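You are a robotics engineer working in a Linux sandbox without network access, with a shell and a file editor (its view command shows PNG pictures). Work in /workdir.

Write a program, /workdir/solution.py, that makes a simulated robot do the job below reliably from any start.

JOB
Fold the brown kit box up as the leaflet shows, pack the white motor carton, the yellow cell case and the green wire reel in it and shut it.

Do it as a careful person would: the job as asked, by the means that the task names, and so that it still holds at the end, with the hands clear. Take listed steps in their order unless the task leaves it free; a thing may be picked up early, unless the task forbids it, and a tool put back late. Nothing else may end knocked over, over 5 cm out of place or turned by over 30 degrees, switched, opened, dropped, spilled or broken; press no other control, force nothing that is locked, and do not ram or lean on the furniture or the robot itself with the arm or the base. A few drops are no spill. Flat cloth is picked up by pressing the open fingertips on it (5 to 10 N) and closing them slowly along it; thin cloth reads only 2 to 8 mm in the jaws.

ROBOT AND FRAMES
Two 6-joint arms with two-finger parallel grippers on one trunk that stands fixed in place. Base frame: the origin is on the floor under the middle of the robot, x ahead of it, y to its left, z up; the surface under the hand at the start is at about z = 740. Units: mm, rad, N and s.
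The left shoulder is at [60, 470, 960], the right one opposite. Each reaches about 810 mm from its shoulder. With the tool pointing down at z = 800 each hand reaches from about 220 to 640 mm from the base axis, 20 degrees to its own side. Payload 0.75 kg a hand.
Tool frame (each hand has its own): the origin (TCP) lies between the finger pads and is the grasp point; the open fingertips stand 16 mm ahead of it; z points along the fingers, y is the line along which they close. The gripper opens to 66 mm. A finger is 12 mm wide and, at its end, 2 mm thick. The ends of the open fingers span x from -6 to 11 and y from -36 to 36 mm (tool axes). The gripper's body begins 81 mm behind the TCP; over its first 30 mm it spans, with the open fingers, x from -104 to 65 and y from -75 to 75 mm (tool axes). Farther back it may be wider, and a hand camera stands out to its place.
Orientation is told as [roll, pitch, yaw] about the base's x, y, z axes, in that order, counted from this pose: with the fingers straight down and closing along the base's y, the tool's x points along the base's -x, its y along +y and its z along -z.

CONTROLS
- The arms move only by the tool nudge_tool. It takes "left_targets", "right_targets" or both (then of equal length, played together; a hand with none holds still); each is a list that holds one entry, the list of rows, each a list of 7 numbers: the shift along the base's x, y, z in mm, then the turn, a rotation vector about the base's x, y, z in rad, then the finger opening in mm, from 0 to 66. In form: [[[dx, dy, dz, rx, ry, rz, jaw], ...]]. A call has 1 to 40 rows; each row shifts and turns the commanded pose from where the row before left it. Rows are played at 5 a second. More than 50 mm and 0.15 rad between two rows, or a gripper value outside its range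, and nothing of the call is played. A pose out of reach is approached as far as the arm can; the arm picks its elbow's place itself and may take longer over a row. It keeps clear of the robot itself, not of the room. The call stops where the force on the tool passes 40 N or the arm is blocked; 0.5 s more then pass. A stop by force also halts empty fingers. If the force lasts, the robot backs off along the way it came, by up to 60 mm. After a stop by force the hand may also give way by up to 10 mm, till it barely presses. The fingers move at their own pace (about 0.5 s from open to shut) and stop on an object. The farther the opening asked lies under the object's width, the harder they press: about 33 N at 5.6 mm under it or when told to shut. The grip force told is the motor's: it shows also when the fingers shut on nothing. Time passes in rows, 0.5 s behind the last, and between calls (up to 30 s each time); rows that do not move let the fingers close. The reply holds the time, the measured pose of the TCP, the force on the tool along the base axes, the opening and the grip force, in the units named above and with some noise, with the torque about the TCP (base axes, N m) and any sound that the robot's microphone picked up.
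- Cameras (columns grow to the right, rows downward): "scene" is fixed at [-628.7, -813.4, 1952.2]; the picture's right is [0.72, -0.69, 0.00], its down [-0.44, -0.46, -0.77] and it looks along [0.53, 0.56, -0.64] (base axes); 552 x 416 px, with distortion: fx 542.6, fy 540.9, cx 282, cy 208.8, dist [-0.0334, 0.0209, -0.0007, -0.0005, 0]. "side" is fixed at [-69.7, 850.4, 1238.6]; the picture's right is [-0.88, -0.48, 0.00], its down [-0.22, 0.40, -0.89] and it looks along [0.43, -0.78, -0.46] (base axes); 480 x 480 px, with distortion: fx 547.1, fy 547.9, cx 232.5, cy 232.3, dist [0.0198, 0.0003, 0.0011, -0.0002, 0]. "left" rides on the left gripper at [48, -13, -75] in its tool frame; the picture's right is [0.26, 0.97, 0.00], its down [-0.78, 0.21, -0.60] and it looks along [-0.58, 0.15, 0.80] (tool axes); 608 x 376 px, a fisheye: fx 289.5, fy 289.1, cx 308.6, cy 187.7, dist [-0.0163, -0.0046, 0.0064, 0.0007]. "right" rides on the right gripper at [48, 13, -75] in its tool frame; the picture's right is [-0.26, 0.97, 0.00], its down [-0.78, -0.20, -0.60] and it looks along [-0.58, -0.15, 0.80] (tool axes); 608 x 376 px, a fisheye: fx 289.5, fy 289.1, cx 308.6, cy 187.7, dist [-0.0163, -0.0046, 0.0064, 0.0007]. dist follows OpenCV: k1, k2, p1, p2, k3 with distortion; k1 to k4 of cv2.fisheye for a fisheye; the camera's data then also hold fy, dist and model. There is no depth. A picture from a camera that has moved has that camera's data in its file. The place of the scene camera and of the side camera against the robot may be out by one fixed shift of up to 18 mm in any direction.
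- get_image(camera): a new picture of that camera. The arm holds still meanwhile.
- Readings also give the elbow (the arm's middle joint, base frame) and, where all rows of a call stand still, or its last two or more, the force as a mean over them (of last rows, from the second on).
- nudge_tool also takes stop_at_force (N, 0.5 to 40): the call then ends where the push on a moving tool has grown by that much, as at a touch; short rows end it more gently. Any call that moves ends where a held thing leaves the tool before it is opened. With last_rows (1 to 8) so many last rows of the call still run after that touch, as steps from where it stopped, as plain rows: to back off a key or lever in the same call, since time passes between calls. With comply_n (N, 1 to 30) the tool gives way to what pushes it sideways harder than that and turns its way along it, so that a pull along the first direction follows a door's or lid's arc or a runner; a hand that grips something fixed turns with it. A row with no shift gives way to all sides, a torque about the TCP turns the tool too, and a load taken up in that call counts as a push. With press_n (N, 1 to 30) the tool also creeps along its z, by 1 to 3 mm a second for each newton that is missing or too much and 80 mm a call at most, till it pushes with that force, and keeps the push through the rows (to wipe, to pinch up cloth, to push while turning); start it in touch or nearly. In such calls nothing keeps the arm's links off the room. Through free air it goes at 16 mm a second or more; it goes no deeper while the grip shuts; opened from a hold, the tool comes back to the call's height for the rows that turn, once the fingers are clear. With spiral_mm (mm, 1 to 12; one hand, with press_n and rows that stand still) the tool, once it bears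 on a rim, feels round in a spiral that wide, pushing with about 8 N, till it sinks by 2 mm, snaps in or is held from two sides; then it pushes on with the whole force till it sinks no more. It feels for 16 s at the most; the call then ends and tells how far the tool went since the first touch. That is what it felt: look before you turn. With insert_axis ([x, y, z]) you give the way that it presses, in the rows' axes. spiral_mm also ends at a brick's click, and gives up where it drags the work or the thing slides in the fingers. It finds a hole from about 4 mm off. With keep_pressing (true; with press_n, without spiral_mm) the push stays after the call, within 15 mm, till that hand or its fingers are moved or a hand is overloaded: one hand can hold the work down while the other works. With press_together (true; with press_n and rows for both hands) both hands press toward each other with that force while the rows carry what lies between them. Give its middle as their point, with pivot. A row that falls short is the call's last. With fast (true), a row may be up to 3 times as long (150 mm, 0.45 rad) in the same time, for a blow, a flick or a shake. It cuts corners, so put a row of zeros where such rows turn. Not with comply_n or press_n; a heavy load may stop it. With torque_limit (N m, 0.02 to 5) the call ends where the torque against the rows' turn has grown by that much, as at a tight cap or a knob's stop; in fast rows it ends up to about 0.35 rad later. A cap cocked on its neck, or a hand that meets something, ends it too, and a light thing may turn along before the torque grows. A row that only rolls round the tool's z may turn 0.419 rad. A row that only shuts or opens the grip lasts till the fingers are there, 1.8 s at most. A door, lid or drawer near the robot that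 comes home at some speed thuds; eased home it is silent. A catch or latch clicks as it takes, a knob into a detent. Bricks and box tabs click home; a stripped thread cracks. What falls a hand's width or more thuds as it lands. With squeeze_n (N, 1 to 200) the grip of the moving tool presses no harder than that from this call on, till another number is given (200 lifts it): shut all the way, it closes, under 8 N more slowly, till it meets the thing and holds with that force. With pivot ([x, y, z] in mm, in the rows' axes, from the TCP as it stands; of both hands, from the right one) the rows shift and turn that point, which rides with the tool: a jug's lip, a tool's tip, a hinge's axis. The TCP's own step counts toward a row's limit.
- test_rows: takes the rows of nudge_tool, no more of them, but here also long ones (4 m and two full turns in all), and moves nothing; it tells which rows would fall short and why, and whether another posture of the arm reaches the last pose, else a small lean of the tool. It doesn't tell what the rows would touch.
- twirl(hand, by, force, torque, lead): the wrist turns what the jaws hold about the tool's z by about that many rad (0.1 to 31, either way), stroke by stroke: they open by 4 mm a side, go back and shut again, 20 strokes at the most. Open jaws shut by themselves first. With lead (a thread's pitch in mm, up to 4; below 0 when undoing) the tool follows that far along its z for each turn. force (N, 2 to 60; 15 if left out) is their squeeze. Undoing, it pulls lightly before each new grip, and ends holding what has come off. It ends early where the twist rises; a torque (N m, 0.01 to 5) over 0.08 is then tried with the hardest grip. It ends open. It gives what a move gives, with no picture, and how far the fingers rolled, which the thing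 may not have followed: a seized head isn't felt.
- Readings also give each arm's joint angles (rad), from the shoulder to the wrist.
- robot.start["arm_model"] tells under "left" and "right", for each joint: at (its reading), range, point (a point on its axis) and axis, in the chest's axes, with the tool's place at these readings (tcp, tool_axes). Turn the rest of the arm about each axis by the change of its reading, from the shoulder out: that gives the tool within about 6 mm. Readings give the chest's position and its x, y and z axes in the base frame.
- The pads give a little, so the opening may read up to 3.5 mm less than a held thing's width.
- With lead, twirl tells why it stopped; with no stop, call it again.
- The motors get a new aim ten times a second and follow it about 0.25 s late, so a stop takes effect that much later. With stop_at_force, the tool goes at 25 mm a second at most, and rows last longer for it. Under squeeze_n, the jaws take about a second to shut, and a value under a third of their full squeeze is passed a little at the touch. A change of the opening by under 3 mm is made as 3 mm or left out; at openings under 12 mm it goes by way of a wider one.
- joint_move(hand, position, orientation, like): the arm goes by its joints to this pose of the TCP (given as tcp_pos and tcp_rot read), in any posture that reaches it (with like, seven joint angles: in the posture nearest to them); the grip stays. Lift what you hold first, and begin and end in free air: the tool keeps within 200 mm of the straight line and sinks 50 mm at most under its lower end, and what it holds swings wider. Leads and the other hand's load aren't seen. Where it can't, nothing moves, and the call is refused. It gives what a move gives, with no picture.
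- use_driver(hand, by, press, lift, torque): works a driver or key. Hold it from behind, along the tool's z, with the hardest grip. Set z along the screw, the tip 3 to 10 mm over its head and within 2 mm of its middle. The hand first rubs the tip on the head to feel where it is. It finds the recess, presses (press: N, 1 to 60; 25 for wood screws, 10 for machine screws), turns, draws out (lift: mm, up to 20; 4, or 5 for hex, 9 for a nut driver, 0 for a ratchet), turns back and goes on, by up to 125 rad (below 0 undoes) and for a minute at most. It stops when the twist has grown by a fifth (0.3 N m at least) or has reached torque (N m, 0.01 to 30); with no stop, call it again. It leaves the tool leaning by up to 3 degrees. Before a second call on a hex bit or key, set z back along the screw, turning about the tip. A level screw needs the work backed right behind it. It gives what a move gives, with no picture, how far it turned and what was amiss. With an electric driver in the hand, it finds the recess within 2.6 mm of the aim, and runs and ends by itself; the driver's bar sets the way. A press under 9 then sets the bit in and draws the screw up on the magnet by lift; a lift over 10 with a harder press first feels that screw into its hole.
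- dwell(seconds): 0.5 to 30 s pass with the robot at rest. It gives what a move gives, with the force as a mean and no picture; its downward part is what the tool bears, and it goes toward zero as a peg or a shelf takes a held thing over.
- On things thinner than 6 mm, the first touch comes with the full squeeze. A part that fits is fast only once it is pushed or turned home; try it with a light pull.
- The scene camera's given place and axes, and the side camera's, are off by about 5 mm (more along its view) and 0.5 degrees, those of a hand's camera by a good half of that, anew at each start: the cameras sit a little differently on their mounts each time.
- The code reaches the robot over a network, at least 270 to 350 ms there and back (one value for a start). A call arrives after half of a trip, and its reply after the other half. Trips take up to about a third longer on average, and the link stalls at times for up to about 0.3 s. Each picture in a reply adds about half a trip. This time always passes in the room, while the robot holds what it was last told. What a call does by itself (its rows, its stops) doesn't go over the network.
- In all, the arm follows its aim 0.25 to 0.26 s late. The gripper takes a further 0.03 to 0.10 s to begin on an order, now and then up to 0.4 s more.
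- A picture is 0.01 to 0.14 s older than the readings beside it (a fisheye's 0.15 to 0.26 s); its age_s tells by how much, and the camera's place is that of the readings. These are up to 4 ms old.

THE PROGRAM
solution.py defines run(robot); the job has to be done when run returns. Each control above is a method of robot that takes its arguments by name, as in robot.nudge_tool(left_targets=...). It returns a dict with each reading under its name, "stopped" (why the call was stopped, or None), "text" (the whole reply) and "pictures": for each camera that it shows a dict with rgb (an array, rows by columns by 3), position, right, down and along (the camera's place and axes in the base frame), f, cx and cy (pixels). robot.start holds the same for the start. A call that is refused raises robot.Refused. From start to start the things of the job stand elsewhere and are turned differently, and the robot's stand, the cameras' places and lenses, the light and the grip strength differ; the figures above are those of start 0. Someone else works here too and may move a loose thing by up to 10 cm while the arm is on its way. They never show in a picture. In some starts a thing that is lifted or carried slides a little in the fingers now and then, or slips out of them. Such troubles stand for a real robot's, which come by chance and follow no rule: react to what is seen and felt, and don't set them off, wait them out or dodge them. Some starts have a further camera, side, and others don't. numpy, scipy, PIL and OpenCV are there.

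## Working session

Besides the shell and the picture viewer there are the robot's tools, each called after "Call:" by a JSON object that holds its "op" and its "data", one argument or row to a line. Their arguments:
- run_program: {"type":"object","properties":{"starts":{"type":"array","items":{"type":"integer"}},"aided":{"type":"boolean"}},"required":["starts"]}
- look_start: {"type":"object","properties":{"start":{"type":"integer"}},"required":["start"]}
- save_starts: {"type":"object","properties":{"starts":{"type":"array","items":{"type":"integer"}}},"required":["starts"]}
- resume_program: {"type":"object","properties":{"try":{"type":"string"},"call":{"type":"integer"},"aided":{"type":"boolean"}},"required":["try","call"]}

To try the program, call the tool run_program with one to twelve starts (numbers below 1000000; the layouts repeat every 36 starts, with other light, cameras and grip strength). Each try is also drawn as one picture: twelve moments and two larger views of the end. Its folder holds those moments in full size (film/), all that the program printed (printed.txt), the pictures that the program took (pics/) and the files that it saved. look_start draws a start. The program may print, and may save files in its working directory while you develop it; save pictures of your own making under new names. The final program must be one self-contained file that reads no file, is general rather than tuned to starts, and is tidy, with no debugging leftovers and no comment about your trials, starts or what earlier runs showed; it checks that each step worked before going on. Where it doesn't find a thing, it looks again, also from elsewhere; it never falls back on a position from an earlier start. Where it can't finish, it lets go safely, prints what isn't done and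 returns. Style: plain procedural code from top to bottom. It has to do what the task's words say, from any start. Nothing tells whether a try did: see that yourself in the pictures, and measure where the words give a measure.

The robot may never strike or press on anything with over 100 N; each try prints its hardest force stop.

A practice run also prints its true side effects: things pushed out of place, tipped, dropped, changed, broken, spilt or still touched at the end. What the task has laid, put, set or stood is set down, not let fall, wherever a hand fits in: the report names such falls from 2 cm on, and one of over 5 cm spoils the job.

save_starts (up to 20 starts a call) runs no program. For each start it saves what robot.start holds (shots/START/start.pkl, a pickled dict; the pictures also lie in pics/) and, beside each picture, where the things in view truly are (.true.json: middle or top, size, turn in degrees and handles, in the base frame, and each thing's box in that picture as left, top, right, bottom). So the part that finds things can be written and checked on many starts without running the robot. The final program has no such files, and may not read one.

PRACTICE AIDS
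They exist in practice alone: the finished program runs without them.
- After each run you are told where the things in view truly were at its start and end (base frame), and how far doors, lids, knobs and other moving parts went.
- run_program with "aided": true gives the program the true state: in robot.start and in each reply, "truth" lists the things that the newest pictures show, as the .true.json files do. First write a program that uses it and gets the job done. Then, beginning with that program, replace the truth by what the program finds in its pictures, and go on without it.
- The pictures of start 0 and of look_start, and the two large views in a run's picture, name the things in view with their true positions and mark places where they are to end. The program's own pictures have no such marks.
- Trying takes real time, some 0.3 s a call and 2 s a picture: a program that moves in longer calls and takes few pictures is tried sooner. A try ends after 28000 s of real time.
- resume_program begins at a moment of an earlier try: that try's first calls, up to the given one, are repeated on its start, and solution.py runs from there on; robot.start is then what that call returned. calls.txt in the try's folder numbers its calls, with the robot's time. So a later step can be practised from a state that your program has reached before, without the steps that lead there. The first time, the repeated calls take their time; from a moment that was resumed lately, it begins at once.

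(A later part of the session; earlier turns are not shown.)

```bash
cd /workdir; ls; wc -l src/*.py; cat dev/l.sh; ls runs | tail -12
```

```text
cache
dev
final.py
geo.py
m.png
m2.png
pics
runs
shots
solution.py
src
start0
summ.py
  146 src/p1_head.py
  168 src/p2_move.py
  292 src/p3_see.py
   58 src/p4_find.py
  187 src/p5_look.py
  308 src/p6_fold.py
  203 src/p7_pack.py
  114 src/p8_run.py
 1476 total
# log of a run without free moves: sh dev/l.sh RUN|- [regex] [lo hi]
python - "$@" <<'P'
import sys,glob,re
d=sorted(glob.glob('/workdir/runs/*'))[-1] if sys.argv[1]=='-' else glob.glob("/workdir/runs/*"+sys.argv[1].replace("/","_start")+("" if "/" in sys.argv[1] else "_*"))[0]
pat=sys.argv[2] if len(sys.argv)>2 else '.'; lo=int(sys.argv[3]) if len(sys.argv)>3 else 0; hi=int(sys.argv[4]) if len(sys.argv)>4 else 99999; print('==',d[14:])
for l in open(d+'/log.txt'):
    w=l.split()
    if not w or not re.search(pat,l) or (w[0].isdigit() and (not lo<=int(w[0])<=hi or (w[1]=='go' and 'go' not in pat and 'stopped' not in l and 'REFUSED' not in l))): continue
    print(re.sub(r'\.0\b','',l.rstrip()).replace('the force on the tool passed its limit','force')[:int(__import__("os").environ.get("W",230))])
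P
112_start4
112_start5
113_start0
113_start1
113_start10
113_start11
113_start12
113_start3
113_start6
113_start7
113_start8
113_start9
```

```bash
cd /workdir; cat src/p8_run.py src/p7_pack.py
```

```text
# ---------------------------------------------------------------- the job

def let_go():
    """Puts back what a hand carries, opens the fingers a little and lifts both hands clear."""
    for hand in SIDE:
        load, ARM[hand]['load'] = ARM[hand]['load'], None
        try:
            if load:
                travel({hand: (*load, 0)}, TABLE + 74)
            if aim(hand)[0][2] < TABLE + 220:
                lift(hand, 70, min(66, gap(hand) + 12))
        except Trouble as why:
            print(f'letting go with the {real(hand)} hand: {why}')


def work(what, done, step, changed=(), tries=3):
    """Does a step, with a fresh look after each go, until the pictures show that it has worked."""
    for attempt in range(tries):
        if done():
            return
        try:
            step(attempt)
        except Trouble as why:
            print(f'{what}: {why}')
            let_go()
        look(*changed)
    if not done():
        raise Trouble(f'{what} did not work')


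def bring_to(place, within=10):
    """Slides the box to a place, where it lies within the hands' reach and clear of the robot's stand."""
    try:
        work('sliding the box into place', lambda: lies_at(place, within),
             lambda _: (slide_tray if BOX['back'] > 28 else drag_blank)(place), tries=6)
    except Trouble:
        if not lies_at(place, 16):
            raise


def fold(place, what, done, step, changed, tries=4):
    """Like work, with the box brought to the place before each go."""
    work(what, done, lambda attempt: bring_to(place, 7 if attempt else 10) or step(attempt), changed, tries)


def fold_flap(place, name, angle, least):
    """Folds a flap so that it stays near the angle, and goes on till it is seen to stand over the least."""
    def step(attempt):
        if attempt and name[-1] == '+' and BOX[name] < 20:  # the table's edge may have been in a finger's way
            bring_to({**place, 'x': place['x'] + 20 * (BOX['x'] < place['x'] + 10)}, 8)
        else:
            bring_to(place, 7 if attempt else 10)
        bend_flap(name, overbend(angle + 3 * (BOX[name] > 0.8 * least)), attempt)

    ears = [ear for ear in PANELS if PANELS[ear][0] == name]
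    work(f'folding the {name} panel', lambda: BOX[name] > least, step, [name] + ears, 12)


def fold_tray():
    """Side walls up, ears in, and the front wall rolled over its ears and locked."""
    for name in ('side+', 'side-'):
        fold_flap(WORK, name, 89, 84)
    for name in ('front ear+', 'front ear-', 'back ear+', 'back ear-'):
        fold(FRONT_WORK, f'folding the {name} panel', lambda: BOX[name] > 78,
             lambda attempt: fold_ear(name, 155 + 4 * attempt), [name])
    fold(FRONT_WORK, 'rolling the front wall', lambda: BOX['front'] > 80 and BOX['top'] + BOX['inner'] > 165,
         lambda _: roll_front(), ['front'], 6)


def crease_lid():
    """Creases the lid's wings and flap, raises the lid and turns the tray round for packing."""
    for name in ('wing+', 'wing-'):
        fold_flap(LID_WORK, name, 74, 66)
    fold_flap(LID_WORK, 'flap', 91, 84)
    fold(WORK, 'raising the lid', lambda: BOX['back'] > 28, lambda _: raise_lid(), ['back'])
    bring_to(TRAY)


def shut():
    """Lowers the lid with its wings inside, tucks the flap in and presses it shut."""
    def step(attempt):
        LINK['pressed'] = False
        if BOX['back'] > 80 and BOX['lid'] > 80:
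            LINK['pressed'] = press_shut()
        elif BOX['back'] > 80 and BOX['lid'] > 60:
            tuck_flap()
        elif BOX['back'] > 80:
            BOX.update(back=48, lid=40)
        else:
            bring_to({**TRAY, 'x': TRAY['x'] + 8 * min(attempt, 2)}, 7)   # the stand may have been in a hand's way
            lower_lid()

    def is_shut():
        """The lid lay low under the finger, it has stayed down, and it hides every item."""
        return LINK['pressed'] and BOX['back'] > 80 and BOX['lid'] >= 86 and len(unpacked()) == len(ITEMS)

    work('shutting the lid', is_shut, step, ['back'], 9)
    travel({'left': post('left')})


def run(robot):
    LINK.update(robot=robot, reply=robot.start, heard='', pressed=False)
    take_over(1)
    try:
        clear_the_way(calibrate())
        fold_tray()
        crease_lid()
        pack()
        shut()
        print('The box is folded, packed and shut.')
    except Trouble as why:
        let_go()
        print(f'Not done: {why}.')

# ---------------------------------------------------------------- the items

def spot_item(views, name):
    """Notes where an item lies, if one of the views shows it clearly."""
    place, score = max((find_item(view, name) for view in views), key=lambda found: found[1])
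    if score > 1.5:
        ITEM[name] = place
    return score > 1.5


def search_item(name):
    """Looks over the table for an item from one place after another."""
    places = (380, 380, 0, 0), (520, 380, 0, 18), (420, 400, 50, 10), (420, 200, 0, 5), (560, 250, -30, 25)
    for x, y, toward, tilt in places:
        if spot_item(both_pictures({hand: (x, y * SIDE[hand]) for hand in SIDE}, toward, tilt, 360), name):
            return
    raise Trouble(f'the {name} was not found')


def grasp_plan(name, hand, place, goal, headings):
    """The hand's axes at an item and at its goal, with the least lean and twist that the arm takes at both."""
    towards = range(-180, 180, 15) if name == 'wire reel' else (place[2], place[2] + 180)
    for skew in ((0,), (-20, 20), (-40, 40)):
        plans = []
        for tilt, aside, toward, roll, final in product(range(0, 41, 8), skew, towards, (0, 180), headings):
            ends = ((np.r_[place[:2], TABLE + 9], lean(toward + aside, tilt, roll + aside)),
                    (goal, lean(final + aside, tilt, roll + aside)))
            if all(comfortable(hand, tip + [0, 0, rise], axes) for tip, axes in ends for rise in (0, 80)):
                twists = [inverse(hand, tip - axes @ TIP, axes)[5] for tip, axes in ends]
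                plans.append((tilt + 5 * np.abs(twists).sum(), len(plans), ends[0][1], ends[1][1]))
        if plans:
            return min(plans)[2:]
    raise Trouble(f'the {name} is out of reach')


def carry(name, goal, headings):
    """Looks at an item from close by, takes it across its width and sets it down with the fingertips at the goal."""
    width = ITEMS[name][1]
    hand = 'left' if ITEM[name][1] > 0 else 'right'
    for _ in range(5):
        here, (grip, final) = np.r_[ITEM[name][:2], TABLE + 9], grasp_plan(name, hand, ITEM[name], goal, headings)
        travel({hand: (*eased(hand, here + [0, 0, 70] - 30 * grip[:, 2], grip), 66), OTHER[hand]: post(OTHER[hand])})
        place, score = find_item(take_picture(hand), name, here[:2], 140)
        if score < 1.3:
            search_item(name)
            continue
        ITEM[name] = place
        if np.linalg.norm(place[:2] - here[:2]) < 15:
            break
    else:
        raise Trouble(f'the {name} was not seen from close by')
    here, (grip, final) = np.r_[ITEM[name][:2], TABLE + 9], grasp_plan(name, hand, ITEM[name], goal, headings)
    travel({hand: (here + [0, 0, 50], grip, 66)}, TABLE + 59)
    follow({hand: [(here + [0, 0, z], grip, 66) for z in (35, 20, 8, 0, 0)] + [(here, grip, 0)] * 6}, squeeze_n=25)

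    def check_hold():
        if not width - 8 < gap(hand) < width + 4:
            ARM[hand]['load'] = None
            raise Trouble(f'the {name} is not in the fingers')

    check_hold()
    ARM[hand]['load'] = here, grip
    follow({hand: [(here + [0, 0, z], grip, 0) for z in (3, 8, 14, 14)]})
    check_hold()
    travel({hand: (goal + [0, 0, 62], final, 0)}, TABLE + 74)
    check_hold()
    follow({hand: [(goal + [0, 0, z], final, 0) for z in (45, 25, 10, 3, 0)] + [(goal, final, 0, (0, 0, -3))] * 2})
    ARM[hand]['load'] = None
    follow({hand: [(goal + [0, 0, z], final, min(66, width + 9)) for z in (0, 0, 0, 12, 35, 60, 90)]}, squeeze_n=200)
    ITEM[name] = np.r_[goal[:2], np.degrees(np.arctan2(final[1, 1], final[0, 1])) + 90]


def in_the_way(place):
    """Whether an item here would meet the blank on its way to the work place, or a hand that folds it there."""
    def near(box, margin, front_margin):
        x, y, _ = local(np.r_[place[:2], TABLE], box)
        return np.hypot(max(abs(x) - 136, 0), max(y - 354, -196 - front_margin - y, 0)) < 43 + margin

    return near(WORK, 30, 25) or any(near(box, 8, 0) for box in poses_between(BOX, WORK, 20) + [BOX, FRONT_WORK])


def free_spot(name, views):
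    """The nearest place out of the way where the pictures show bare table."""
    def bare(spot):
        disc = table_points(spot[0] + np.arange(-56, 57, 8), spot[1] + np.arange(-56, 57, 8))
        disc = disc[np.linalg.norm(disc[..., :2] - spot, axis=-1) < 60]
        own = np.linalg.norm(disc[:, :2] - ITEM[name][:2], axis=1) < 70
        brown = np.max([sample(mask, project(view, disc)) for view, mask in zip(views, masks)], 0)
        return (own | (brown > 0.5)).all()

    side, masks = np.sign(ITEM[name][1]), [filtered(view)['brown'] for view in views]
    spots = [np.array([x, side * y], float) for x in range(300, 601, 15) for y in range(340, 561, 15)]
    for spot in sorted(spots, key=lambda spot: np.linalg.norm(spot - ITEM[name][:2])):
        apart = min(np.linalg.norm(spot - ITEM[other][:2]) for other in ITEMS if other != name)
        if apart > 105 and not any(in_the_way(spot + [0, dy]) for dy in (-12, 12)) and bare(spot):
            return spot
    raise Trouble(f'there is no free place for the {name}')


def clear_the_way(views):
    """Finds the items and sets those aside that lie where the blank is to be folded."""
    for name in ITEMS:
        if not spot_item(views, name):
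            search_item(name)
    for name in ITEMS:
        work(f'moving the {name} aside', lambda: not in_the_way(ITEM[name]),
             lambda attempt: carry(name, np.r_[free_spot(name, views), TABLE + 9], (-30, 0, 30)))


def unpacked():
    """The items that do not lie flat on the box's bottom, clear of its walls."""
    travel({'left': watching('left', world([0, 35, 0]), 0, -9, 340)})
    view, loose = take_picture('left'), []
    for name, (length, width, _) in ITEMS.items():
        place, score = find_item(view, name, world([0, 0, 0])[:2], 110, TABLE + 3)
        if score > 1.3:
            ITEM[name] = place
        c, s = np.abs(heading(place[2] - BOX['yaw']))
        size = np.array([width, width] if name == 'wire reel' else [length * c + width * s, length * s + width * c])
        if score <= 1.3 or (np.abs(local(np.r_[place[:2], TABLE])[:2] - [0, 7]) + size / 2 > 80).any():
            loose.append(name)
    return loose


def pack():
    """Sets the items side by side in the tray, looking into it after each."""
    boxes = sorted(list(ITEMS)[1:], key=lambda name: -ITEM[name][1])
    slots = dict(zip(['wire reel'] + boxes, ((0, 52, 12), (32, -21, 12), (-31, -21, 12))))
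    loose = list(ITEMS)
    for _ in range(8):
        try:
            bring_to(TRAY)
            carry(loose[0], world(slots[loose[0]]), (BOX['yaw'] - 90,))
        except Trouble as why:
            print(f'packing the {loose[0]}: {why}')
            let_go()
        look()
        loose = unpacked()
        if not loose:
            return travel({'left': post('left')})
    raise Trouble('not in the box: ' + ', '.join(loose))


# ---------------------------------------------------------------- shutting

def lower_lid():
    """Each hand forks a wing: the rear fingertip carries the lid over while the front one folds the wing in."""
    def fork(hand, back, lid, along, outside, x, toward, tilt, roll, squeeze=0):
        """The rear fingertip so far along the lid, outside it and to the side; the hand leans in from that side."""
        s = SIDE[hand]
        axes = turn('x', max(lid, 27) - 35) @ lean(90 + s * toward, tilt, s * roll)
        rear = on_lid(back, lid, along, outside) + [s * x, 0, 0]
        return pose(rear + 30 * s * axes[:, 1], axes, 60, (-s * squeeze, 0, 0))

    def both(keys, steps):
        follow({hand: [fork(hand, *key) for key in between(keys, steps)] for hand in SIDE}, squeeze_n=200)

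    back, lid = BOX['back'] - 2, min(BOX['lid'] - 2, 30)
    for hand in SIDE:
        travel({hand: fork(hand, back, lid, 135, 13, 120, 82, 63, -94)}, 900)
    both([(back, lid, 135, 13, 120, 82, 63, -94), (back, lid, 135, 13, 70, 82, 63, -94),
          (58, 22, 125, 13, 70, 94, 49, -88), (75, 25, 108, 6, 68, 108, 41, -86),
          (86, 26, 94, 3, 64, 108, 41, -72), (90, 27, 90, 3, 58, 108, 41, -68)], 4)
    both([(90, 27, 90, 3, x, 108, 41, -68, squeeze) for x, squeeze in ((58, 0), (46, 1), (34, 3))], 4)
    both([(90, lid, 90, 3, 34, 108, 41, -68, 3) for lid in (27, 56)], 12)
    BOX.update(back=90, lid=71)
    both([(90, 56, 90, 3, 34, 108, 41, -68), (90, 56, 90, 3, 50, 108, 41, -66),
          (90, 63, 102, 3, 54, 108, 41, -52), (90, 72, 115, 3, 54, 108, 41, -42),
          (90, 72, 115, 12, 62, 108, 41, -42), (90, 72, 115, 55, 85, 108, 41, -42)], 4)


def tuck_flap():
    """With one fingertip on the lid, the other pad steers the flap in behind the front wall; then it presses shut."""
    def at(lid, outside=0, clear=0, force=0):
        _, y, z = on_lid(90, lid, 173)
        z += 4.8 + clear - (64.5 - outside) / np.tan(np.radians(lid))
        return pose([42, y + 31.5 - outside, z], lean(180, 42), 66, (0, 0, -force))

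    lid = min(BOX['lid'], 73)
    travel({'left': at(lid, 22, 35)}, 900)
    follow({'left': [at(lid, *key) for key in between([(22, 35), (20, 3), (5, 3), (-3, 2)], 3)]
            + [at(angle, -3, 0, 2) for angle in (73, 73, 74, 75, 76, 77, 78, 79, 80, 80)]
            + [at(angle, outside, 0, 3) for angle, outside in ((82, 0), (84, 3), (86, 4), (88, 4), (90, 4))]
            + [at(90, 4, 0, force) for force in (5, 7, 7, 7)]})
    BOX['lid'] = 89
    lift('left', 70)


def press_shut():
    """Presses the lid and then the front wall's top down; tells whether the lid lay as low as a shut one does."""
    def at(z, share=0):
        return world([40, y, z]), axes, 0, (0, 0, -force * share)

    axes, heights = eased('left', world([40, -86, 35]), turned(lean(180, 25, -90)))[1], []
    for y, force in ((-62, 9), (-86, 24)):
        travel({'left': at(80)}, TABLE + 85)
        follow({'left': [at(70), at(62), at(56), at(54, 0.3), at(53, 0.6), at(53, 0.8)] + [at(53, 1)] * 3},
               squeeze_n=200)
        heights.append(fingertips('left')[2])
        follow({'left': [at(53, 0.5), at(54), at(62), at(80)]})
    return heights[0] < 58
```

```bash
cd /workdir; cat src/p1_head.py src/p2_move.py
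```

```text
"""Fold the kit box, pack the motor carton, the cell case and the wire reel in it, and shut it.

Lengths are in mm, forces in N and the box's angles in degrees. The box frame has its origin under the middle of the
box's bottom, +Y toward the lid and z up from the table. The hand cameras do all the looking.
"""
from itertools import product

import cv2
import numpy as np
from scipy.ndimage import binary_fill_holes
from scipy.optimize import least_squares
from scipy.spatial.transform import Rotation

TABLE = 740.0
SIDE = {'left': 1, 'right': -1}
OTHER = {'left': 'right', 'right': 'left'}
TIP = np.array([3.0, 0.0, 16.0])                        # midway between the fingertips, in the tool frame
JOINT_LOW = np.array([-3.04, -1.80, 0.05, -3.04, -1.82, -3.04])
JOINT_HIGH = np.array([3.02, 1.19, 3.07, 3.02, 2.16, 3.02])
STIFFNESS = np.array([130, 200, 600, 36, 100, 25.0])    # N m for each rad
SAG = np.array([0, 3, 1.55, 12.8, 8.1, 60]) / 1000      # rad for each N m of the arm's weight
DEAD_BAND = np.array([2.4, 7.6, 6.3, 1.75, 3.7, 3.4]) / 1000    # rad by which friction lets a joint trail its command
LOADED_BAND = np.array([0, 1.48, 0.17, 0, 0, 0]) / 1000         # and so much more for each N m that it bears

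LINK = {}       # the robot, its last reply, and whether left and right are swapped for a box that lies end for end
ARM = {}        # for each hand: its commanded pose, its aim and its calibration
BOX = {}        # the box's place (x, y, yaw) and the angle of each crease
ITEM = {}       # for each item on the table: x, y, yaw


class Trouble(Exception):
    """A step did not work."""


# ---------------------------------------------------------------- geometry and kinematics

def turn(axis, degrees):
    c, s = np.cos(np.radians(degrees)), np.sin(np.radians(degrees))
    return np.array({'x': [[1, 0, 0], [0, c, -s], [0, s, c]], 'y': [[c, 0, s], [0, 1, 0], [-s, 0, c]],
                     'z': [[c, -s, 0], [s, c, 0], [0, 0, 1]]}[axis])


def rotation(vector):
    return cv2.Rodrigues(np.asarray(vector, float))[0]


def rotvec(matrix):
    return Rotation.from_matrix(matrix).as_rotvec()


def unit(v):
    return np.asarray(v, float) / (np.linalg.norm(v, axis=-1, keepdims=True) + 1e-9)


def heading(degrees):
    return np.array([np.cos(np.radians(degrees)), np.sin(np.radians(degrees))])


def wrapped(degrees):
    return (degrees + 180) % 360 - 180


def lean(toward, tilt, roll=0):
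    """Fingers down, tilted toward a heading. At roll 0 they close across it and the camera looks along it."""
    return turn('z', toward) @ turn('y', 180 - tilt) @ turn('z', roll)


def between(keys, steps):
    """Rows that lead through the given keys, so many steps from each to the next."""
    keys = np.array(keys, float)
    times = np.linspace(0, len(keys) - 1, (len(keys) - 1) * steps + 1)[1:]
    return np.array([np.interp(times, np.arange(len(keys)), column) for column in keys.T]).T


def shoulder(hand):
    return np.array([60.0, 470.0 * SIDE[hand], 960.0])


def chain(hand, q):
    """The TCP, the tool's axes, and a point and an axis for each joint."""
    s, d = -SIDE[hand], np.degrees(q)
    base = turn('z', s * d[0])
    upper = base @ turn('y', d[1])
    fore = upper @ turn('y', d[2])
    twist = fore @ turn('z', s * d[3])
    tool = twist @ turn('y', d[4]) @ turn('z', s * d[5])
    elbow = shoulder(hand) + upper @ [60, 0, 300]
    wrist = elbow + fore @ [0, 0, 300]
    points = np.array([shoulder(hand), shoulder(hand), elbow, wrist, wrist, wrist])
    axes = np.array([s * base[:, 2], base[:, 1], base[:, 1], s * fore[:, 2], twist[:, 1], s * tool[:, 2]])
    return wrist + 199.7 * tool[:, 2], tool, points, axes


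def forward(hand, q):
    return chain(hand, q)[:2]


def inverse(hand, tcp, axes, like=None):
    """Joint angles for a pose of the TCP, or None out of reach."""
    s, upper, bend = -SIDE[hand], np.hypot(60, 300), np.arctan2(60, 300)
    wrist = tcp - 199.7 * axes[:, 2] - shoulder(hand)
    far = np.linalg.norm(wrist)
    at_shoulder = (far ** 2 + upper ** 2 - 300 ** 2) / (2 * far * upper)
    at_elbow = (far ** 2 - upper ** 2 - 300 ** 2) / (2 * upper * 300)
    if max(abs(at_shoulder), abs(at_elbow)) > 1:
        return None
    q1 = np.arctan2(wrist[1], wrist[0])
    q2 = np.arctan2(np.hypot(*wrist[:2]), wrist[2]) - np.arccos(at_shoulder) - bend
    q3 = np.arccos(at_elbow) + bend
    m = (turn('z', np.degrees(q1)) @ turn('y', np.degrees(q2 + q3))).T @ axes
    q = np.array([s * q1, q2, q3, s * np.arctan2(m[1, 2], m[0, 2]), np.arccos(np.clip(m[2, 2], -1, 1)),
                  s * np.arctan2(m[2, 1], -m[2, 0])])
    flipped = np.r_[q[:3], q[3] - np.copysign(np.pi, q[3]), -q[4], q[5] - np.copysign(np.pi, q[5])]
    return flipped if like is not None and np.abs(flipped - like).sum() < np.abs(q - like).sum() else q


def joint_torques(hand, q, force, at):
    """Torques that a force at a point of the tool takes."""
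    tcp, tool, points, axes = chain(hand, q)
    return (np.cross(tcp + tool @ at - points, force) * axes).sum(1) / 1000


def weight(hand, q):
    """The torque of the arm's own weight on each joint."""
    _, tool, points, axes = chain(hand, q)
    links = (((points[1] + points[2]) / 2, 0.8, 2), ((points[2] + points[3]) / 2, 0.9, 3),
             (points[3] + 110 * tool[:, 2] - 12 * tool[:, 0], 1.1, 6))
    return sum((np.cross(middle - points, [0, 0, -9.81 * mass]) * axes).sum(1) * (np.arange(6) < bearers)
               for middle, mass, bearers in links) / 1000


def comfortable(hand, tip, axes):
    """Whether the arm takes this pose well clear of its limits and of a straight wrist."""
    q = inverse(hand, tip - axes @ TIP, axes)
    return q is not None and q[1] < 1.15 and q[2] > 0.42 and abs(q[3]) < 1.7 and 0.3 < q[4] < 2.05 and abs(q[5]) < 2.9


def eased(hand, tip, axes, pitch=1.09):
    """The pose, leant away from the shoulder as far as it takes to keep the upper arm's pitch within this bound."""
    across, strains = np.cross(unit((tip - shoulder(hand)) * [1, 1, 0]), [0, 0, 1]), []
    while len(strains) < 45 and 0 not in strains:
        leant = rotation(across * np.radians(len(strains))) @ axes
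        q = inverse(hand, tip - leant @ TIP, leant)
        strains.append(9 if q is None else max(q[1] - pitch, 0.62 - q[2], 0))
    return tip, rotation(across * np.radians(np.argmin(strains))) @ axes


# ---------------------------------------------------------------- moving the arms

def call(control, **arguments):
    """Calls the robot and keeps its readings and the sounds that it has picked up, which may come with any reply."""
    reply = getattr(LINK['robot'], control)(**arguments)
    LINK['reply'] = {**LINK['reply'], **reply}
    LINK['heard'] += str(reply.get('heard', ''))
    return reply


def real(hand):
    return hand if LINK['mirror'] > 0 else OTHER[hand]


def joints(hand):
    return np.delete(np.array(LINK['reply'][real(hand) + '_joint angles'], float), 2)


def gap(hand):
    return float(np.clip(LINK['reply'][real(hand) + '_finger_gap'], 0, 66))


def tip_pose(hand, q):
    """The true place of the fingertips and the tool's true axes at these joint readings."""
    tcp, axes = forward(hand, q + ARM[hand]['calibration'][:6])
    return tcp + axes @ TIP, axes


def aim(hand):
    return tip_pose(hand, ARM[hand]['q'])


def reset_command(hand):
    """After a stop the robot commands the pose it stands in; the next free moves correct what is left."""
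    q = joints(hand)
    ARM[hand].update(q=q, command=forward(hand, q - 0.85 * SAG * weight(hand, q)), push=np.zeros(3), rests=0)


def take_over(mirror):
    """Starts afresh. With mirror -1 the program works in the room's mirror image, with the hands swapped."""
    LINK['mirror'] = mirror
    for hand in SIDE:
        ARM[hand] = {'calibration': np.zeros(12), 'way': np.zeros(6), 'jaw': 66, 'brightest': -9, 'load': None}
        reset_command(hand)


def command_row(hand, tip, axes, jaw, push=(0, 0, 0), at=TIP):
    """A row that brings the fingertips truly there and pushes so at a point of the tool, for all the arm's give."""
    arm, push = ARM[hand], np.array(push, float)
    offsets = arm['calibration'][:6]
    q = inverse(hand, tip - axes @ TIP, axes, arm['q'] + offsets)
    if q is None or (q - offsets < JOINT_LOW).any() or (q - offsets > JOINT_HIGH).any():
        raise Trouble(f'the {real(hand)} hand cannot reach the place')
    step = q - offsets - arm['q'] + 0.25 * joint_torques(hand, q, push - arm['push'], at) / STIFFNESS
    moved = np.clip(np.abs(step) / 0.0015, 0, 1)
    way = (1 - moved) * arm['way'] + moved * np.sign(step)
    arm.update(q=q - offsets, way=way, push=push, jaw=jaw, last=(tip, axes, jaw, push, at))
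    own = weight(hand, q)
    band = DEAD_BAND + LOADED_BAND * np.abs(own - joint_torques(hand, q, push, at))
    if push[2] < -7:    # a firm press has to outweigh the shoulder's friction while that joint lifts
        push = push + [0, 0, 800 * min(0, way[1]) * STIFFNESS[1] * band[1] / np.hypot(*(tip - shoulder(hand))[:2])]
    lead = band * way + joint_torques(hand, q, push, at) / STIFFNESS - SAG * own
    (old_tcp, old_axes), (tcp, tool) = arm['command'], forward(hand, arm['q'] + lead)
    shift, spin = tcp - old_tcp, rotvec(tool @ old_axes.T)
    shift, spin = unit(shift) * min(np.linalg.norm(shift), 49), unit(spin) * min(np.linalg.norm(spin), 0.148)
    arm['command'] = old_tcp + shift, rotation(spin) @ old_axes
    m = LINK['mirror']
    return np.r_[shift * [1, m, 1], spin * [m, 1, m], jaw].tolist()


def has_eased_off():
    """Whether a hand that should press hard hardly presses: overloaded between two calls, the robot lets up untold."""
    return any(ARM[hand]['push'][2] < -18 and LINK['reply'][real(hand) + '_force'][2] < 6 for hand in SIDE)


def follow(paths, **options):
    """Plays each hand's path of (tip, axes, jaw[, push[, at]]); a shorter path holds its end."""
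    count = max(len(path) for path in paths.values())
    paths = {hand: (path + path[-1:] * count)[:count] for hand, path in paths.items()}
    for start in range(0, count, 40):
        kept = {hand: dict(ARM[hand]) for hand in paths}
        try:
            rows = {real(hand) + '_targets': [[command_row(hand, *pose) for pose in path[start:start + 40]]]
                    for hand, path in paths.items()}
            if 'would fall short' in call('test_rows', **rows)['text']:
                raise Trouble('a pose is out of reach')
            reply = call('nudge_tool', **rows, **options)
        except (Trouble, LINK['robot'].Refused) as why:
            ARM.update(kept)
            raise Trouble(str(why)) from None
        stop = (reply['stopped'] or 'out of reach' in reply['text'] and 'a pose was out of reach'
                or has_eased_off() and 'the robot has eased off')
        if stop:
            for hand in SIDE:
                reset_command(hand)
            if 'left the tool' not in stop:
                raise Trouble(stop)
            played = start + int(stop.split('row ')[1].split()[0])
            return follow({hand: paths[hand][min(played, count - 1):] if hand in paths else [ARM[hand]['last']]
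                           for hand in SIDE}, **options)


def straight(start, end, jaw, twist=0.1):
    """A straight path between two poses."""
    shift, spin = end[0] - start[0], rotvec(end[1] @ start[1].T)
    count = int(max(np.linalg.norm(shift) / 35, np.linalg.norm(spin) / twist)) + 1
    return [(start[0] + shift * k, rotation(spin * k) @ start[1], jaw) for k in np.arange(1, count + 1) / count]


def swing(hand, start, end, jaw):
    """A free path whose turn follows the joints, so that the wrist never wraps round."""
    first = inverse(hand, start[0] - start[1] @ TIP, start[1], ARM[hand]['q'])
    last = inverse(hand, end[0] - end[1] @ TIP, end[1])
    if first is None or last is None:
        raise Trouble(f'the {real(hand)} hand cannot reach the place')
    poses = [forward(hand, first + (last - first) * k)[1] for k in np.linspace(0, 1, 9)]
    spin = sum(np.linalg.norm(rotvec(a @ b.T)) for a, b in zip(poses, poses[1:]))
    count = int(max(np.linalg.norm(end[0] - start[0]) / 35, spin / 0.11)) + 1
    return [(start[0] + (end[0] - start[0]) * k, forward(hand, first + (last - first) * k)[1], jaw)
            for k in np.arange(1, count + 1) / count]


def correct_command(hand, before):
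    """Learns from where a free hand has come to rest: a little from each joint that moved, all from a large error."""
    arm, q = ARM[hand], joints(hand)
    error = q - arm['q']
    arm['rests'] = 1 if np.linalg.norm(tip_pose(hand, q)[0] - aim(hand)[0]) > 13 else arm['rests'] + 1
    if arm['rests'] > 1:
        telling = (np.abs(arm['way']) > 0.9) & (np.abs(q - before) > 0.001)
        error = np.clip(error, -0.02, 0.02) * telling / min(arm['rests'], 4)
    (tcp, axes), (wanted, wanted_axes) = forward(hand, arm['q'] + error), forward(hand, arm['q'])
    arm['command'] = arm['command'][0] + tcp - wanted, axes @ wanted_axes.T @ arm['command'][1]


def travel(goals, height=845):
    """Takes each hand up, over and down to its (tip, axes, jaw)."""
    paths, before = {}, {hand: joints(hand) for hand in goals}
    for hand, (tip, axes, jaw, *_) in goals.items():
        here = aim(hand)
        above = eased(hand, np.r_[here[0][:2], max(here[0][2], height)], here[1])
        over = eased(hand, np.r_[tip[:2], max(tip[2], height)], axes)
        path = straight(here, above, ARM[hand]['jaw']) + swing(hand, above, over, jaw)
        path += straight(over, (tip, axes), jaw)
        path = [here] + [(*eased(hand, *step[:2]), step[2]) for step in path[:-1]] + path[-1:] * 2
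        paths[hand] = [step for a, b in zip(path, path[1:]) for step in straight(a, b, b[2], 0.135)]
    follow(paths)
    for hand in goals:
        correct_command(hand, before[hand])


def lift(hand, rise=60, jaw=None):
    """Takes a hand straight up, after the fingers have had time to move."""
    tip, axes = aim(hand)
    jaw = ARM[hand]['jaw'] if jaw is None else jaw
    follow({hand: [(*eased(hand, tip + [0, 0, z], axes), jaw) for z in (0, 0, 6, rise / 3 + 4, rise * 2 / 3, rise)]})


def watching(hand, spot, toward, tilt, distance, roll=0):
    """The hand's pose from which its camera sees a spot of the table in the part that the open fingers leave free."""
    axes = lean(toward, tilt, roll)
    eye = np.r_[spot[:2], TABLE] - axes @ turn('y', -14) @ [0, 0, distance]
    return (*eased(hand, eye + axes @ (TIP - [48, 0, -75]), axes), 66)


def take_picture(hand):
    return make_view(hand, call('get_image', camera=real(hand))['pictures'][real(hand)])
```

```bash
cd /workdir; cat src/p6_fold.py
```

```text
# ---------------------------------------------------------------- folding

WORK = {'x': 408.0, 'y': 64.0, 'yaw': 180.0}        # where the side walls and the lid are raised
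FRONT_WORK = {'x': 432.0, 'y': 42.0, 'yaw': 180.0}  # where the ears are folded and the front wall is rolled
LID_WORK = {'x': 400.0, 'y': 168.0, 'yaw': 180.0}   # where the lid's flaps are folded
TRAY = {'x': 454.0, 'y': 15.0, 'yaw': 90.0}         # where the tray is packed and shut, its lid toward the robot

# For each flap: the hand that bends it and its lean, a point of its crease, its outward heading, its length, and
# the place and the lean of the other hand, which holds the blank down.
FLAPS = {'side+': ('right', (-90, 4), (86.5, 56), 0, 49, (-60, -20), (90, 36, -50)),
         'side-': ('left', (90, 8), (-86.5, -66), 180, 49, (54, 10), (-90, 34, -45)),
         'inner': ('left', (180, 3), (0, -147.4), -90, 45.6, (0, 25), (-90, 35, -82)),
         'wing+': ('right', (-90, 6), (82, 278), 0, 40.5, (-66, 233), (90, 45, -55)),
         'wing-': ('right', (-90, 6), (-82, 278), 180, 40.5, (62, 233), (90, 30, 98)),
         'flap': ('right', (180, 3), (-28, 313.5), 90, 40.2, (0, 172), (90, 38, 0))}


def pose(tip, axes, jaw, push=(0, 0, 0), at=TIP):
    """A pose of a path, given in the box frame."""
    return world(tip), turned(axes), jaw, turned(np.array(push, float)), at


def fingertips(hand):
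    """Where they are, in the box frame."""
    return local(tip_pose(hand, joints(hand))[0])


def lies_at(goal, within):
    """Whether the box lies within so many mm of a place; a degree of yaw counts as 3.6 mm."""
    errors = BOX['x'] - goal['x'], BOX['y'] - goal['y'], 3.6 * wrapped(BOX['yaw'] - goal['yaw'])
    return np.abs(errors).max() < within


def drag_blank(goal):
    """Slides the blank to a place under the shut fingertips of both hands."""
    def finger(hand, spot, z, force=0, drag=(0, 0, 0)):
        leant = eased(hand, world([*spot, z]), lean(-80 * SIDE[hand], 10, 90 * SIDE[hand]))
        return (*leant, 0, force * (0.55 * np.array(drag) - [0, 0, 1]))

    def awkward(hand, spot):
        """Prefers the middle of the bottom or of the lid, over the table and within easy reach."""
        tip = world([*spot, 0])
        far = np.hypot(*(tip - shoulder(hand))[:2])
        return abs(spot[0]) + abs(spot[1] - 87 + 122 * SIDE[hand]) + 5 * max(0, 330 - tip[0]) + 3 * max(0, far - 590)

    spots = {hand: min(((x, y) for x in range(-60, 61, 15) for y in ys), key=lambda spot: awkward(hand, spot))
             for hand, ys in (('left', (-35, -65, -115) if BOX['side+'] < 40 else (-25,)), ('right', (150, 180, 210)))}
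    for hand in SIDE:
        travel({hand: finger(hand, spots[hand], 25)})
    follow({hand: [finger(hand, spots[hand], *key) for key in ((14,), (7,), (3, 3), (3, 7), (3, 7))] for hand in SIDE},
           squeeze_n=200)
    paths = {hand: [] for hand in SIDE}
    for place in poses_between(dict(BOX), goal):
        before = {hand: world([*spots[hand], 3]) for hand in SIDE}
        BOX.update(place)
        for hand in SIDE:
            paths[hand].append(finger(hand, spots[hand], 3, 7, unit(world([*spots[hand], 3]) - before[hand])))
    follow({hand: paths[hand] + paths[hand][-1:] * 2 + [finger(hand, spots[hand], z) for z in (3, 12, 40, 70)]
            for hand in SIDE})


def pin(hand, spot, leaning, force):
    """Holds the blank down with shut fingertips."""
    axes = eased(hand, world([*spot, 3]), turned(lean(*leaning)))[1]
    travel({hand: (world([*spot, 25]), axes, 0)})
    follow({hand: [(world([*spot, z]), axes, 0, (0, 0, -push))
                   for z, push in ((14, 0), (7, 0), (3, 0), (3, 4), (3, 8), (3, force), (3, force))]}, squeeze_n=200)


def start_flap(name):
    """Breaks the crease of a flat flap: one pad pushes on its edge, then the hand pinches it and rolls inward."""
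    hand, leaning, crease, outward, length, held, _ = FLAPS[name]
    frame, apart, most = turn('z', outward), length + 16, 36 if name == 'inner' else 24
    to_holder = unit(np.r_[held - length * heading(outward) - crease, 0])

    def at(roll, clear=0, rise=0, inward=0, down=0, jaw=16):
        """The inner fingertip 16 mm inside the crease and the outer one at the edge, the lower one on its ground."""
        rolled = frame @ turn('y', -roll)
        half, axes = rolled @ [apart / 2, 0, 0], rolled @ frame.T @ lean(*leaning)
        z = max(3, -apart * heading(roll)[1]) + 5 * heading(leaning[1])[1] + rise
        return pose(np.r_[crease, z] + frame @ [clear - 16, 0, 0] + half, axes, min(length + jaw, 66),
                    inward * to_holder - [0, 0, down], TIP + axes.T @ half * np.clip(-roll / 2 - 1.3, -1, 1))

    travel({hand: at(-6, 0, 105)})
    glance(hand)
    travel({hand: at(-6, 9, 25)})
    follow({hand: [at(-6, 9, rise, 0, down) for rise, down in ((14, 0), (8, 0), (3, 0), (0, 3), (0, 6), (0, 8))]
            + [at(-6, clear, 0, 3, 8) for clear in (7, 5, 3, 1, 0)]
            + [at(-6, 0, 0, inward, 8) for inward in (4, 5.5, 7, 8, 8)]}, squeeze_n=200)
    if (fingertips(hand) - local(aim(hand)[0]))[:2] @ heading(outward) > 5:
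        raise Trouble(f'a finger is caught short of the {name} panel')
    follow({hand: [at(roll, 0, 0, 7.5, down) for roll, down in ((-4.5, 8), (-3, 9), (-2, 11))]
            + [at(-1.2, 0, 0, 7.5, 14, jaw) for jaw in (16, 1, 1, 1, 1)]
            + [at(roll, 0, 0, 7.5, 14, 1) for roll in np.r_[0:most:1.5, most, most]]}, squeeze_n=14)
    if LINK['reply'][real(hand) + '_gripper_force'] < 4:
        raise Trouble(f'the {name} panel slipped from the fingers')
    BOX[name] = 13
    follow({hand: [at(most * (1 + 2 * share) / 3, 0, 0, 7.5 * share, 14 * share, 1) for share in (0.8, 0.5, 0.2, 0)]
            + [at(most / 3, clear, rise, 0, 0, 22) for clear, rise in ((0, 1), (0, 1), (3, 3), (8, 8), (10, 22))]})


def overbend(angle):
    """How far a crease has to be bent to come to rest at this angle."""
    return angle / 0.6 + 12


def bend_flap(name, peak, attempt):
    """One pad bends a flap over to the peak angle, while the other hand holds the blank."""
    hand, leaning, crease, outward, length, _, _ = FLAPS[name]
    frame, origin = turn('z', outward), np.r_[crease, 1.5]
    rolled = frame @ turn('y', 6)
    axes = rolled @ frame.T @ lean(*leaning)

    def at(angle, clear=0, share=1, rise=0):
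        """The outer pad on the flap at this angle, or clear outside it, with a share of the force that it takes."""
        (c, s), arm, apart = heading(angle), length - 8, np.interp(angle, [40, 95], [60, 18])
        if angle < 90:
            x, z = length * c + 1.5 * s, max(length * s - 1.5 * c - 8, -1)
            push = [-share * np.interp(angle, [30, 70], [9, 3.5]), 0, 0]
        else:
            x, z = arm * c + 1.5 * s, arm * s - 1.5 * c
            force = share * ((1.25 * angle + 22) / arm + (length > 45) * np.interp(angle, [125, 145], [0, 8]))
            push = [-force * s, 0, force * c]
        half = rolled @ [apart / 2, 0, 0]
        return pose(origin + frame @ [x + clear, 0, z + 5 * heading(leaning[1])[1] + rise] - half, axes, apart,
                    frame @ push, TIP + axes.T @ half)

    pin(OTHER[hand], *FLAPS[name][5:], 20)
    if BOX[name] < 20 + 20 * (attempt % 2):
        start_flap(name)
    first, angles = BOX[name], np.r_[12:36:3, 36:130:6, 130:peak:2, peak, peak]
    travel({hand: at(first, 10, 0, 25)}, TABLE + (30 if first == 13 else 105))
    approach = ((10, 0, 14), (10, 0, 6), (9, 0, 1), (6, 0, 0), (3, 0, 0), (0, 0.1, 0), (0, 0.3, 0))
    bend = [at(angle, 0, min(1, 0.3 + (angle - first) / 16)) for angle in angles if first < angle <= peak]
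    follow({hand: [at(first, *key) for key in approach] + bend}, squeeze_n=200)
    call('dwell', seconds=2)
    BOX[name] = 0.6 * (peak - 12)
    BOX.update({ear: -38 for ear in PANELS if PANELS[ear][0] == name})
    back = 95 if peak > 130 else 0.6 * peak
    follow({hand: [at(angle, 0, (angle - back) / (peak - back)) for angle in np.linspace(peak, back, 9)[1:]]
            + [at(back, clear, 0, rise) for clear, rise in ((6, 0), (10, 2), (11, 12), (11, 30), (11, 55))]})
    lift(OTHER[hand], 70)


def fold_ear(name, peak):
    """Pinches an ear of an upright side wall from above and turns it in."""
    sx, sy = 1 if name[-1] == '+' else -1, -1 if name.startswith('front') else 1
    hand, radius = ('left', 42) if sy < 0 else ('right', 39)
    pin(OTHER[hand], (0, 225 if sy < 0 else -165), (100 * sy, 10, 90 * sy), 8)

    def at(angle, jaw, z=30):
        tip = np.array([86.5 * sx, 88 * sy, 0]) + turn('z', angle * sx * sy) @ [0, sy * radius, z]
        return (*eased(hand, world(tip), turned(lean((90 + max(angle, -10)) * sx * sy, 0))), jaw)

    found, first = np.clip(BOX[name], -30, 90), np.clip(BOX[name], -10, 90)
    travel({hand: at(found, 56, 70)})
    follow({hand: [at(found, 56, z) for z in (55, 42, 30, 30)] + [at(first, jaw) for jaw in (50, 30, 0, 0, 0)]},
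           squeeze_n=200)
    if not 1 < gap(hand) < 8:
        raise Trouble(f'the {name} panel is not between the fingers')
    follow({hand: [at(angle, 0) for angle in np.r_[np.linspace(first, peak, 24)[1:], peak]]})
    call('dwell', seconds=2)
    BOX[name] = 88
    follow({hand: [at(angle, 0) for angle in np.linspace(peak, 88, 9)[1:]]
            + [at(88, 24, z) for z in (30, 30, 45, 65, 90)]})
    lift(OTHER[hand])


def astride(inside, z, tilt, apart, inward=0, down=0, jaw=None):
    """The left hand over the front wall: its inner fingertip so far inside the crease, the hand leaning out by tilt."""
    rolled = turn('x', tilt)
    half, axes = rolled @ [0, apart / 2, 0], rolled @ lean(180, 3)
    jaw = apart if jaw is None else jaw
    return pose([-45, inside - 91.5, z] - half, axes, jaw, (0, inward, -down), TIP + axes.T @ half)


def pinch_wall(z):
    """Closes the left fingers on the front wall and its inner wall at this height."""
    closing = (18, 19), (15, 16), (12, 13), *[(8.4, 10)] * 4
    follow({'left': [astride(inside, z, 0, apart, 0, 3, 0) for inside, apart in closing]})


def press_tabs(y):
    """The left hand holds the front wall closed and the right presses on its top. Tells whether the tabs went home."""
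    def ridge(z, force=0):
        return world([66, y, z]) + 2 * np.sign(axes[2, 1]) * axes[:, 1], axes, 0, (0, 0, -force)

    axes, home = eased('right', world([66, y, 52]), turned(lean(225, 32, -90)), 1.0)[1], False
    travel({'right': ridge(72)}, 812)
    follow({'right': [ridge(*key) for key in ((66,), (62,), (58,), (56, 4), (55, 8), (54, 12), (53, 16))],
            'left': [astride(8.4, 19, 0, 10, 0, 3, 0)]}, squeeze_n=8)
    top = fingertips('right')[2]
    try:
        for force in (24, 28, 31, 33):
            if 'click' not in LINK['heard'] and fingertips('right')[2] > 46:
                follow({'right': [ridge(52, force - less) for less in (3, 1, 0)],
                        'left': [astride(8.4, 17, 0, 10, 0, 10, 0)]})
        entered = 'click' in LINK['heard'] or 46 < fingertips('right')[2] < top - 2.8
        follow({'left': [astride(8.4, 17, 0, 10, 0, 0, jaw) for jaw in (0, 12, 12, 15, 15)]})
        if entered:     # the tabs go all the way only once the wall is let go
            follow({'right': [ridge(51, force) for force in (23, 26, 28, 28, 28)]})
            home = True
    except Trouble as why:
        print(f'pressing the tabs home: {why}')
    follow({'right': [ridge(*key) for key in ((53, 12), (55, 4), (60,), (68,), (78,))],
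            'left': [astride(8.4, 19, 0, 10, jaw=15)]})
    for hand in SIDE:
        correct_command(hand, joints(hand))
    return home


def roll_front():
    """Raises the front wall, rolls its inner wall over the ears, pinches both and presses the tabs home."""
    pin('right', *FLAPS['inner'][5:], 20)
    LINK['heard'] = ''
    if BOX['front'] + BOX['inner'] < 22:
        start_flap('inner')
    if BOX['front'] < 30:   # the shut fingers push the wall up from under its edge and open on the way over it
        rise = [(-120, 12, 31, 0, 0, 0), (-109, 2.5, 31, 0, 0, 0), (-105, 2.5, 31, 0, 1, 0), (-98, 6, 33, 0, 3, 0),
                (-90, 22, 35, 0, 3, 0), (-79, 40, 35, 0, 2, 0), (-60, 55, 35, 0, 2, 0), (-38, 63, 35, 0, 1, 0),
                (-30, 67, 35, 30, 1, 0), (-22, 70, 35, 62, 1, 0), (0, 70, 35, 62, 1, 0), (16, 68, 35, 62, 1, 1),
                (31, 62, 35, 55, 2, 2)]
    else:                   # the outer finger sets the wall upright while the inner one stays clear above it
        rise = [(-14, 92, 45, 66, 0, 0), (-8, 80, 45, 66, 0, 0), (12, 80, 45, 66, 1, 0), (28, 80, 45, 66, 3, 0),
                (43, 80, 45, 66, 4, 0), (41, 67, 38, 55, 4, 1)]
    roll = [(35, 54, 30, 44, 2, 4), (34, 44, 22, 39.5, 0, 7), (31, 35, 17, 35, 0, 7), (25, 27, 10, 28, 0, 5),
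            (20, 22, 4, 22, 0, 3)]
    travel({'left': astride(*rise[0])})
    BOX.update(front=52, top=39, inner=78)
    follow({'left': [astride(*key) for key in between(rise + roll, 3)]}, squeeze_n=200)
    pinch_wall(20)
    lift('right', 75)
    for z in (12, 9):       # a weak grip needs the longer lever near the inner wall's edge
        if gap('left') > 13:
            follow({'left': [astride(20, height, 0, 24, 0, 2) for height in np.linspace(20, z, 4)]})
            pinch_wall(z)
            call('dwell', seconds=4)
    if not 5 < gap('left') < 13:
        raise Trouble('the inner wall did not close')
    follow({'left': [astride(8.4, 19, 0, 10, 0, 3, 0)] * 2}, squeeze_n=8)
    for y in fingertips('left')[1] + np.array([1.3, -2.2, -5.5, 4.5]):
        if press_tabs(y) or 'click' in LINK['heard'] and press_tabs(y):
            BOX.update(front=90, top=92, inner=87)
            break
    follow({'left': [astride(8.4, z, 0, 10, jaw=jaw) for z, jaw in ((20, 30), (20, 50), (40, 50), (65, 50), (85, 50))]},
           squeeze_n=200)
    lift('right')


def on_lid(back, lid, along, outside=0):
    """A point so far along the lid and outside it, with the back wall and the lid at these angles."""
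    c, s = heading(back + lid)
    return np.r_[0, [91.5, 1.5] + 49.1 * heading(back) + along * np.array([c, s]) + outside * np.array([s, -c])]


def tipped(point, angle):
    """A point of the tray, with the tray tipped about the foot of its front wall."""
    return turn('x', angle) @ np.add(point, [0, 93, 0]) - [0, 93, 0]


def on_front_wall(hand, tilt, z=22, jaw=0, angle=0):
    return pose(tipped([50 * SIDE[hand], -88, z], angle), turn('x', angle) @ lean(90 + 90 * SIDE[hand], tilt), jaw)


def take_front_wall(hand, tilt, squeeze):
    travel({hand: on_front_wall(hand, tilt, 75, 36)})
    keys = (58, 36), (40, 36), (28, 34), (22, 20), *[(22, 0)] * 5
    follow({hand: [on_front_wall(hand, tilt, z, jaw) for z, jaw in keys]}, squeeze_n=squeeze)
    if not 5 < gap(hand) < 14:
        raise Trouble('the front wall is not between the fingers')


def leave_front_wall(hand, tilt):
    follow({hand: [on_front_wall(hand, tilt, z, 28) for z in (22, 22, 22, 40, 60, 85)]}, squeeze_n=200)


def raise_lid():
    """Tips the tray by its front wall so that a finger gets under the lid, and creases back wall and lid upward."""
    def under(angle, back, lid, clear=0):
        tilt = np.interp(angle + back + lid, [30, 80], [45, 35])
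        slope = max(angle + back + lid, 114 - tilt)
        edge = tipped(on_lid(back, lid, 173, 1.5), angle)
        return pose(edge + np.r_[-10, (clear + 2) * heading(slope - 90) - 18 * heading(slope)], lean(-105, tilt, 90), 0)

    take_front_wall('left', 4, 22)
    follow({'left': [on_front_wall('left', 4, angle=angle) for angle in np.linspace(0, 22, 8)]})
    travel({'right': under(22, -6, -3, 35)}, 900)
    keys = between([(22, -6, -3, 35), (22, -6, -3, 0), (22, 6, 4, 0), (18, 22, 10, 0), (10, 42, 12, 0), (3, 66, 12, 0),
                    (0, 90, 14, 0), (0, 90, 30, 0), (0, 90, 47, 0)], 4)
    follow({'right': [under(*key) for key in keys], 'left': [on_front_wall('left', 4, angle=key[0]) for key in keys]})
    BOX.update(back=38, lid=18)
    follow({'right': [under(0, *key) for key in between([(90, 47, 0), (72, 34, 0), (52, 20, 0), (44, 18, 45)], 4)]})
    lift('right')
    leave_front_wall('left', 4)


def slide_tray(goal):
    """Slides the tray by its front wall. Each pinch works the tabs up a little, so this is only for a raised lid."""
    take_front_wall('left', 26, 12)
    path = []
    for place in poses_between(dict(BOX), goal, 14):
        BOX.update(place)
        path.append(on_front_wall('left', 26))
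    follow({'left': path + path[-1:]})
    leave_front_wall('left', 26)
```

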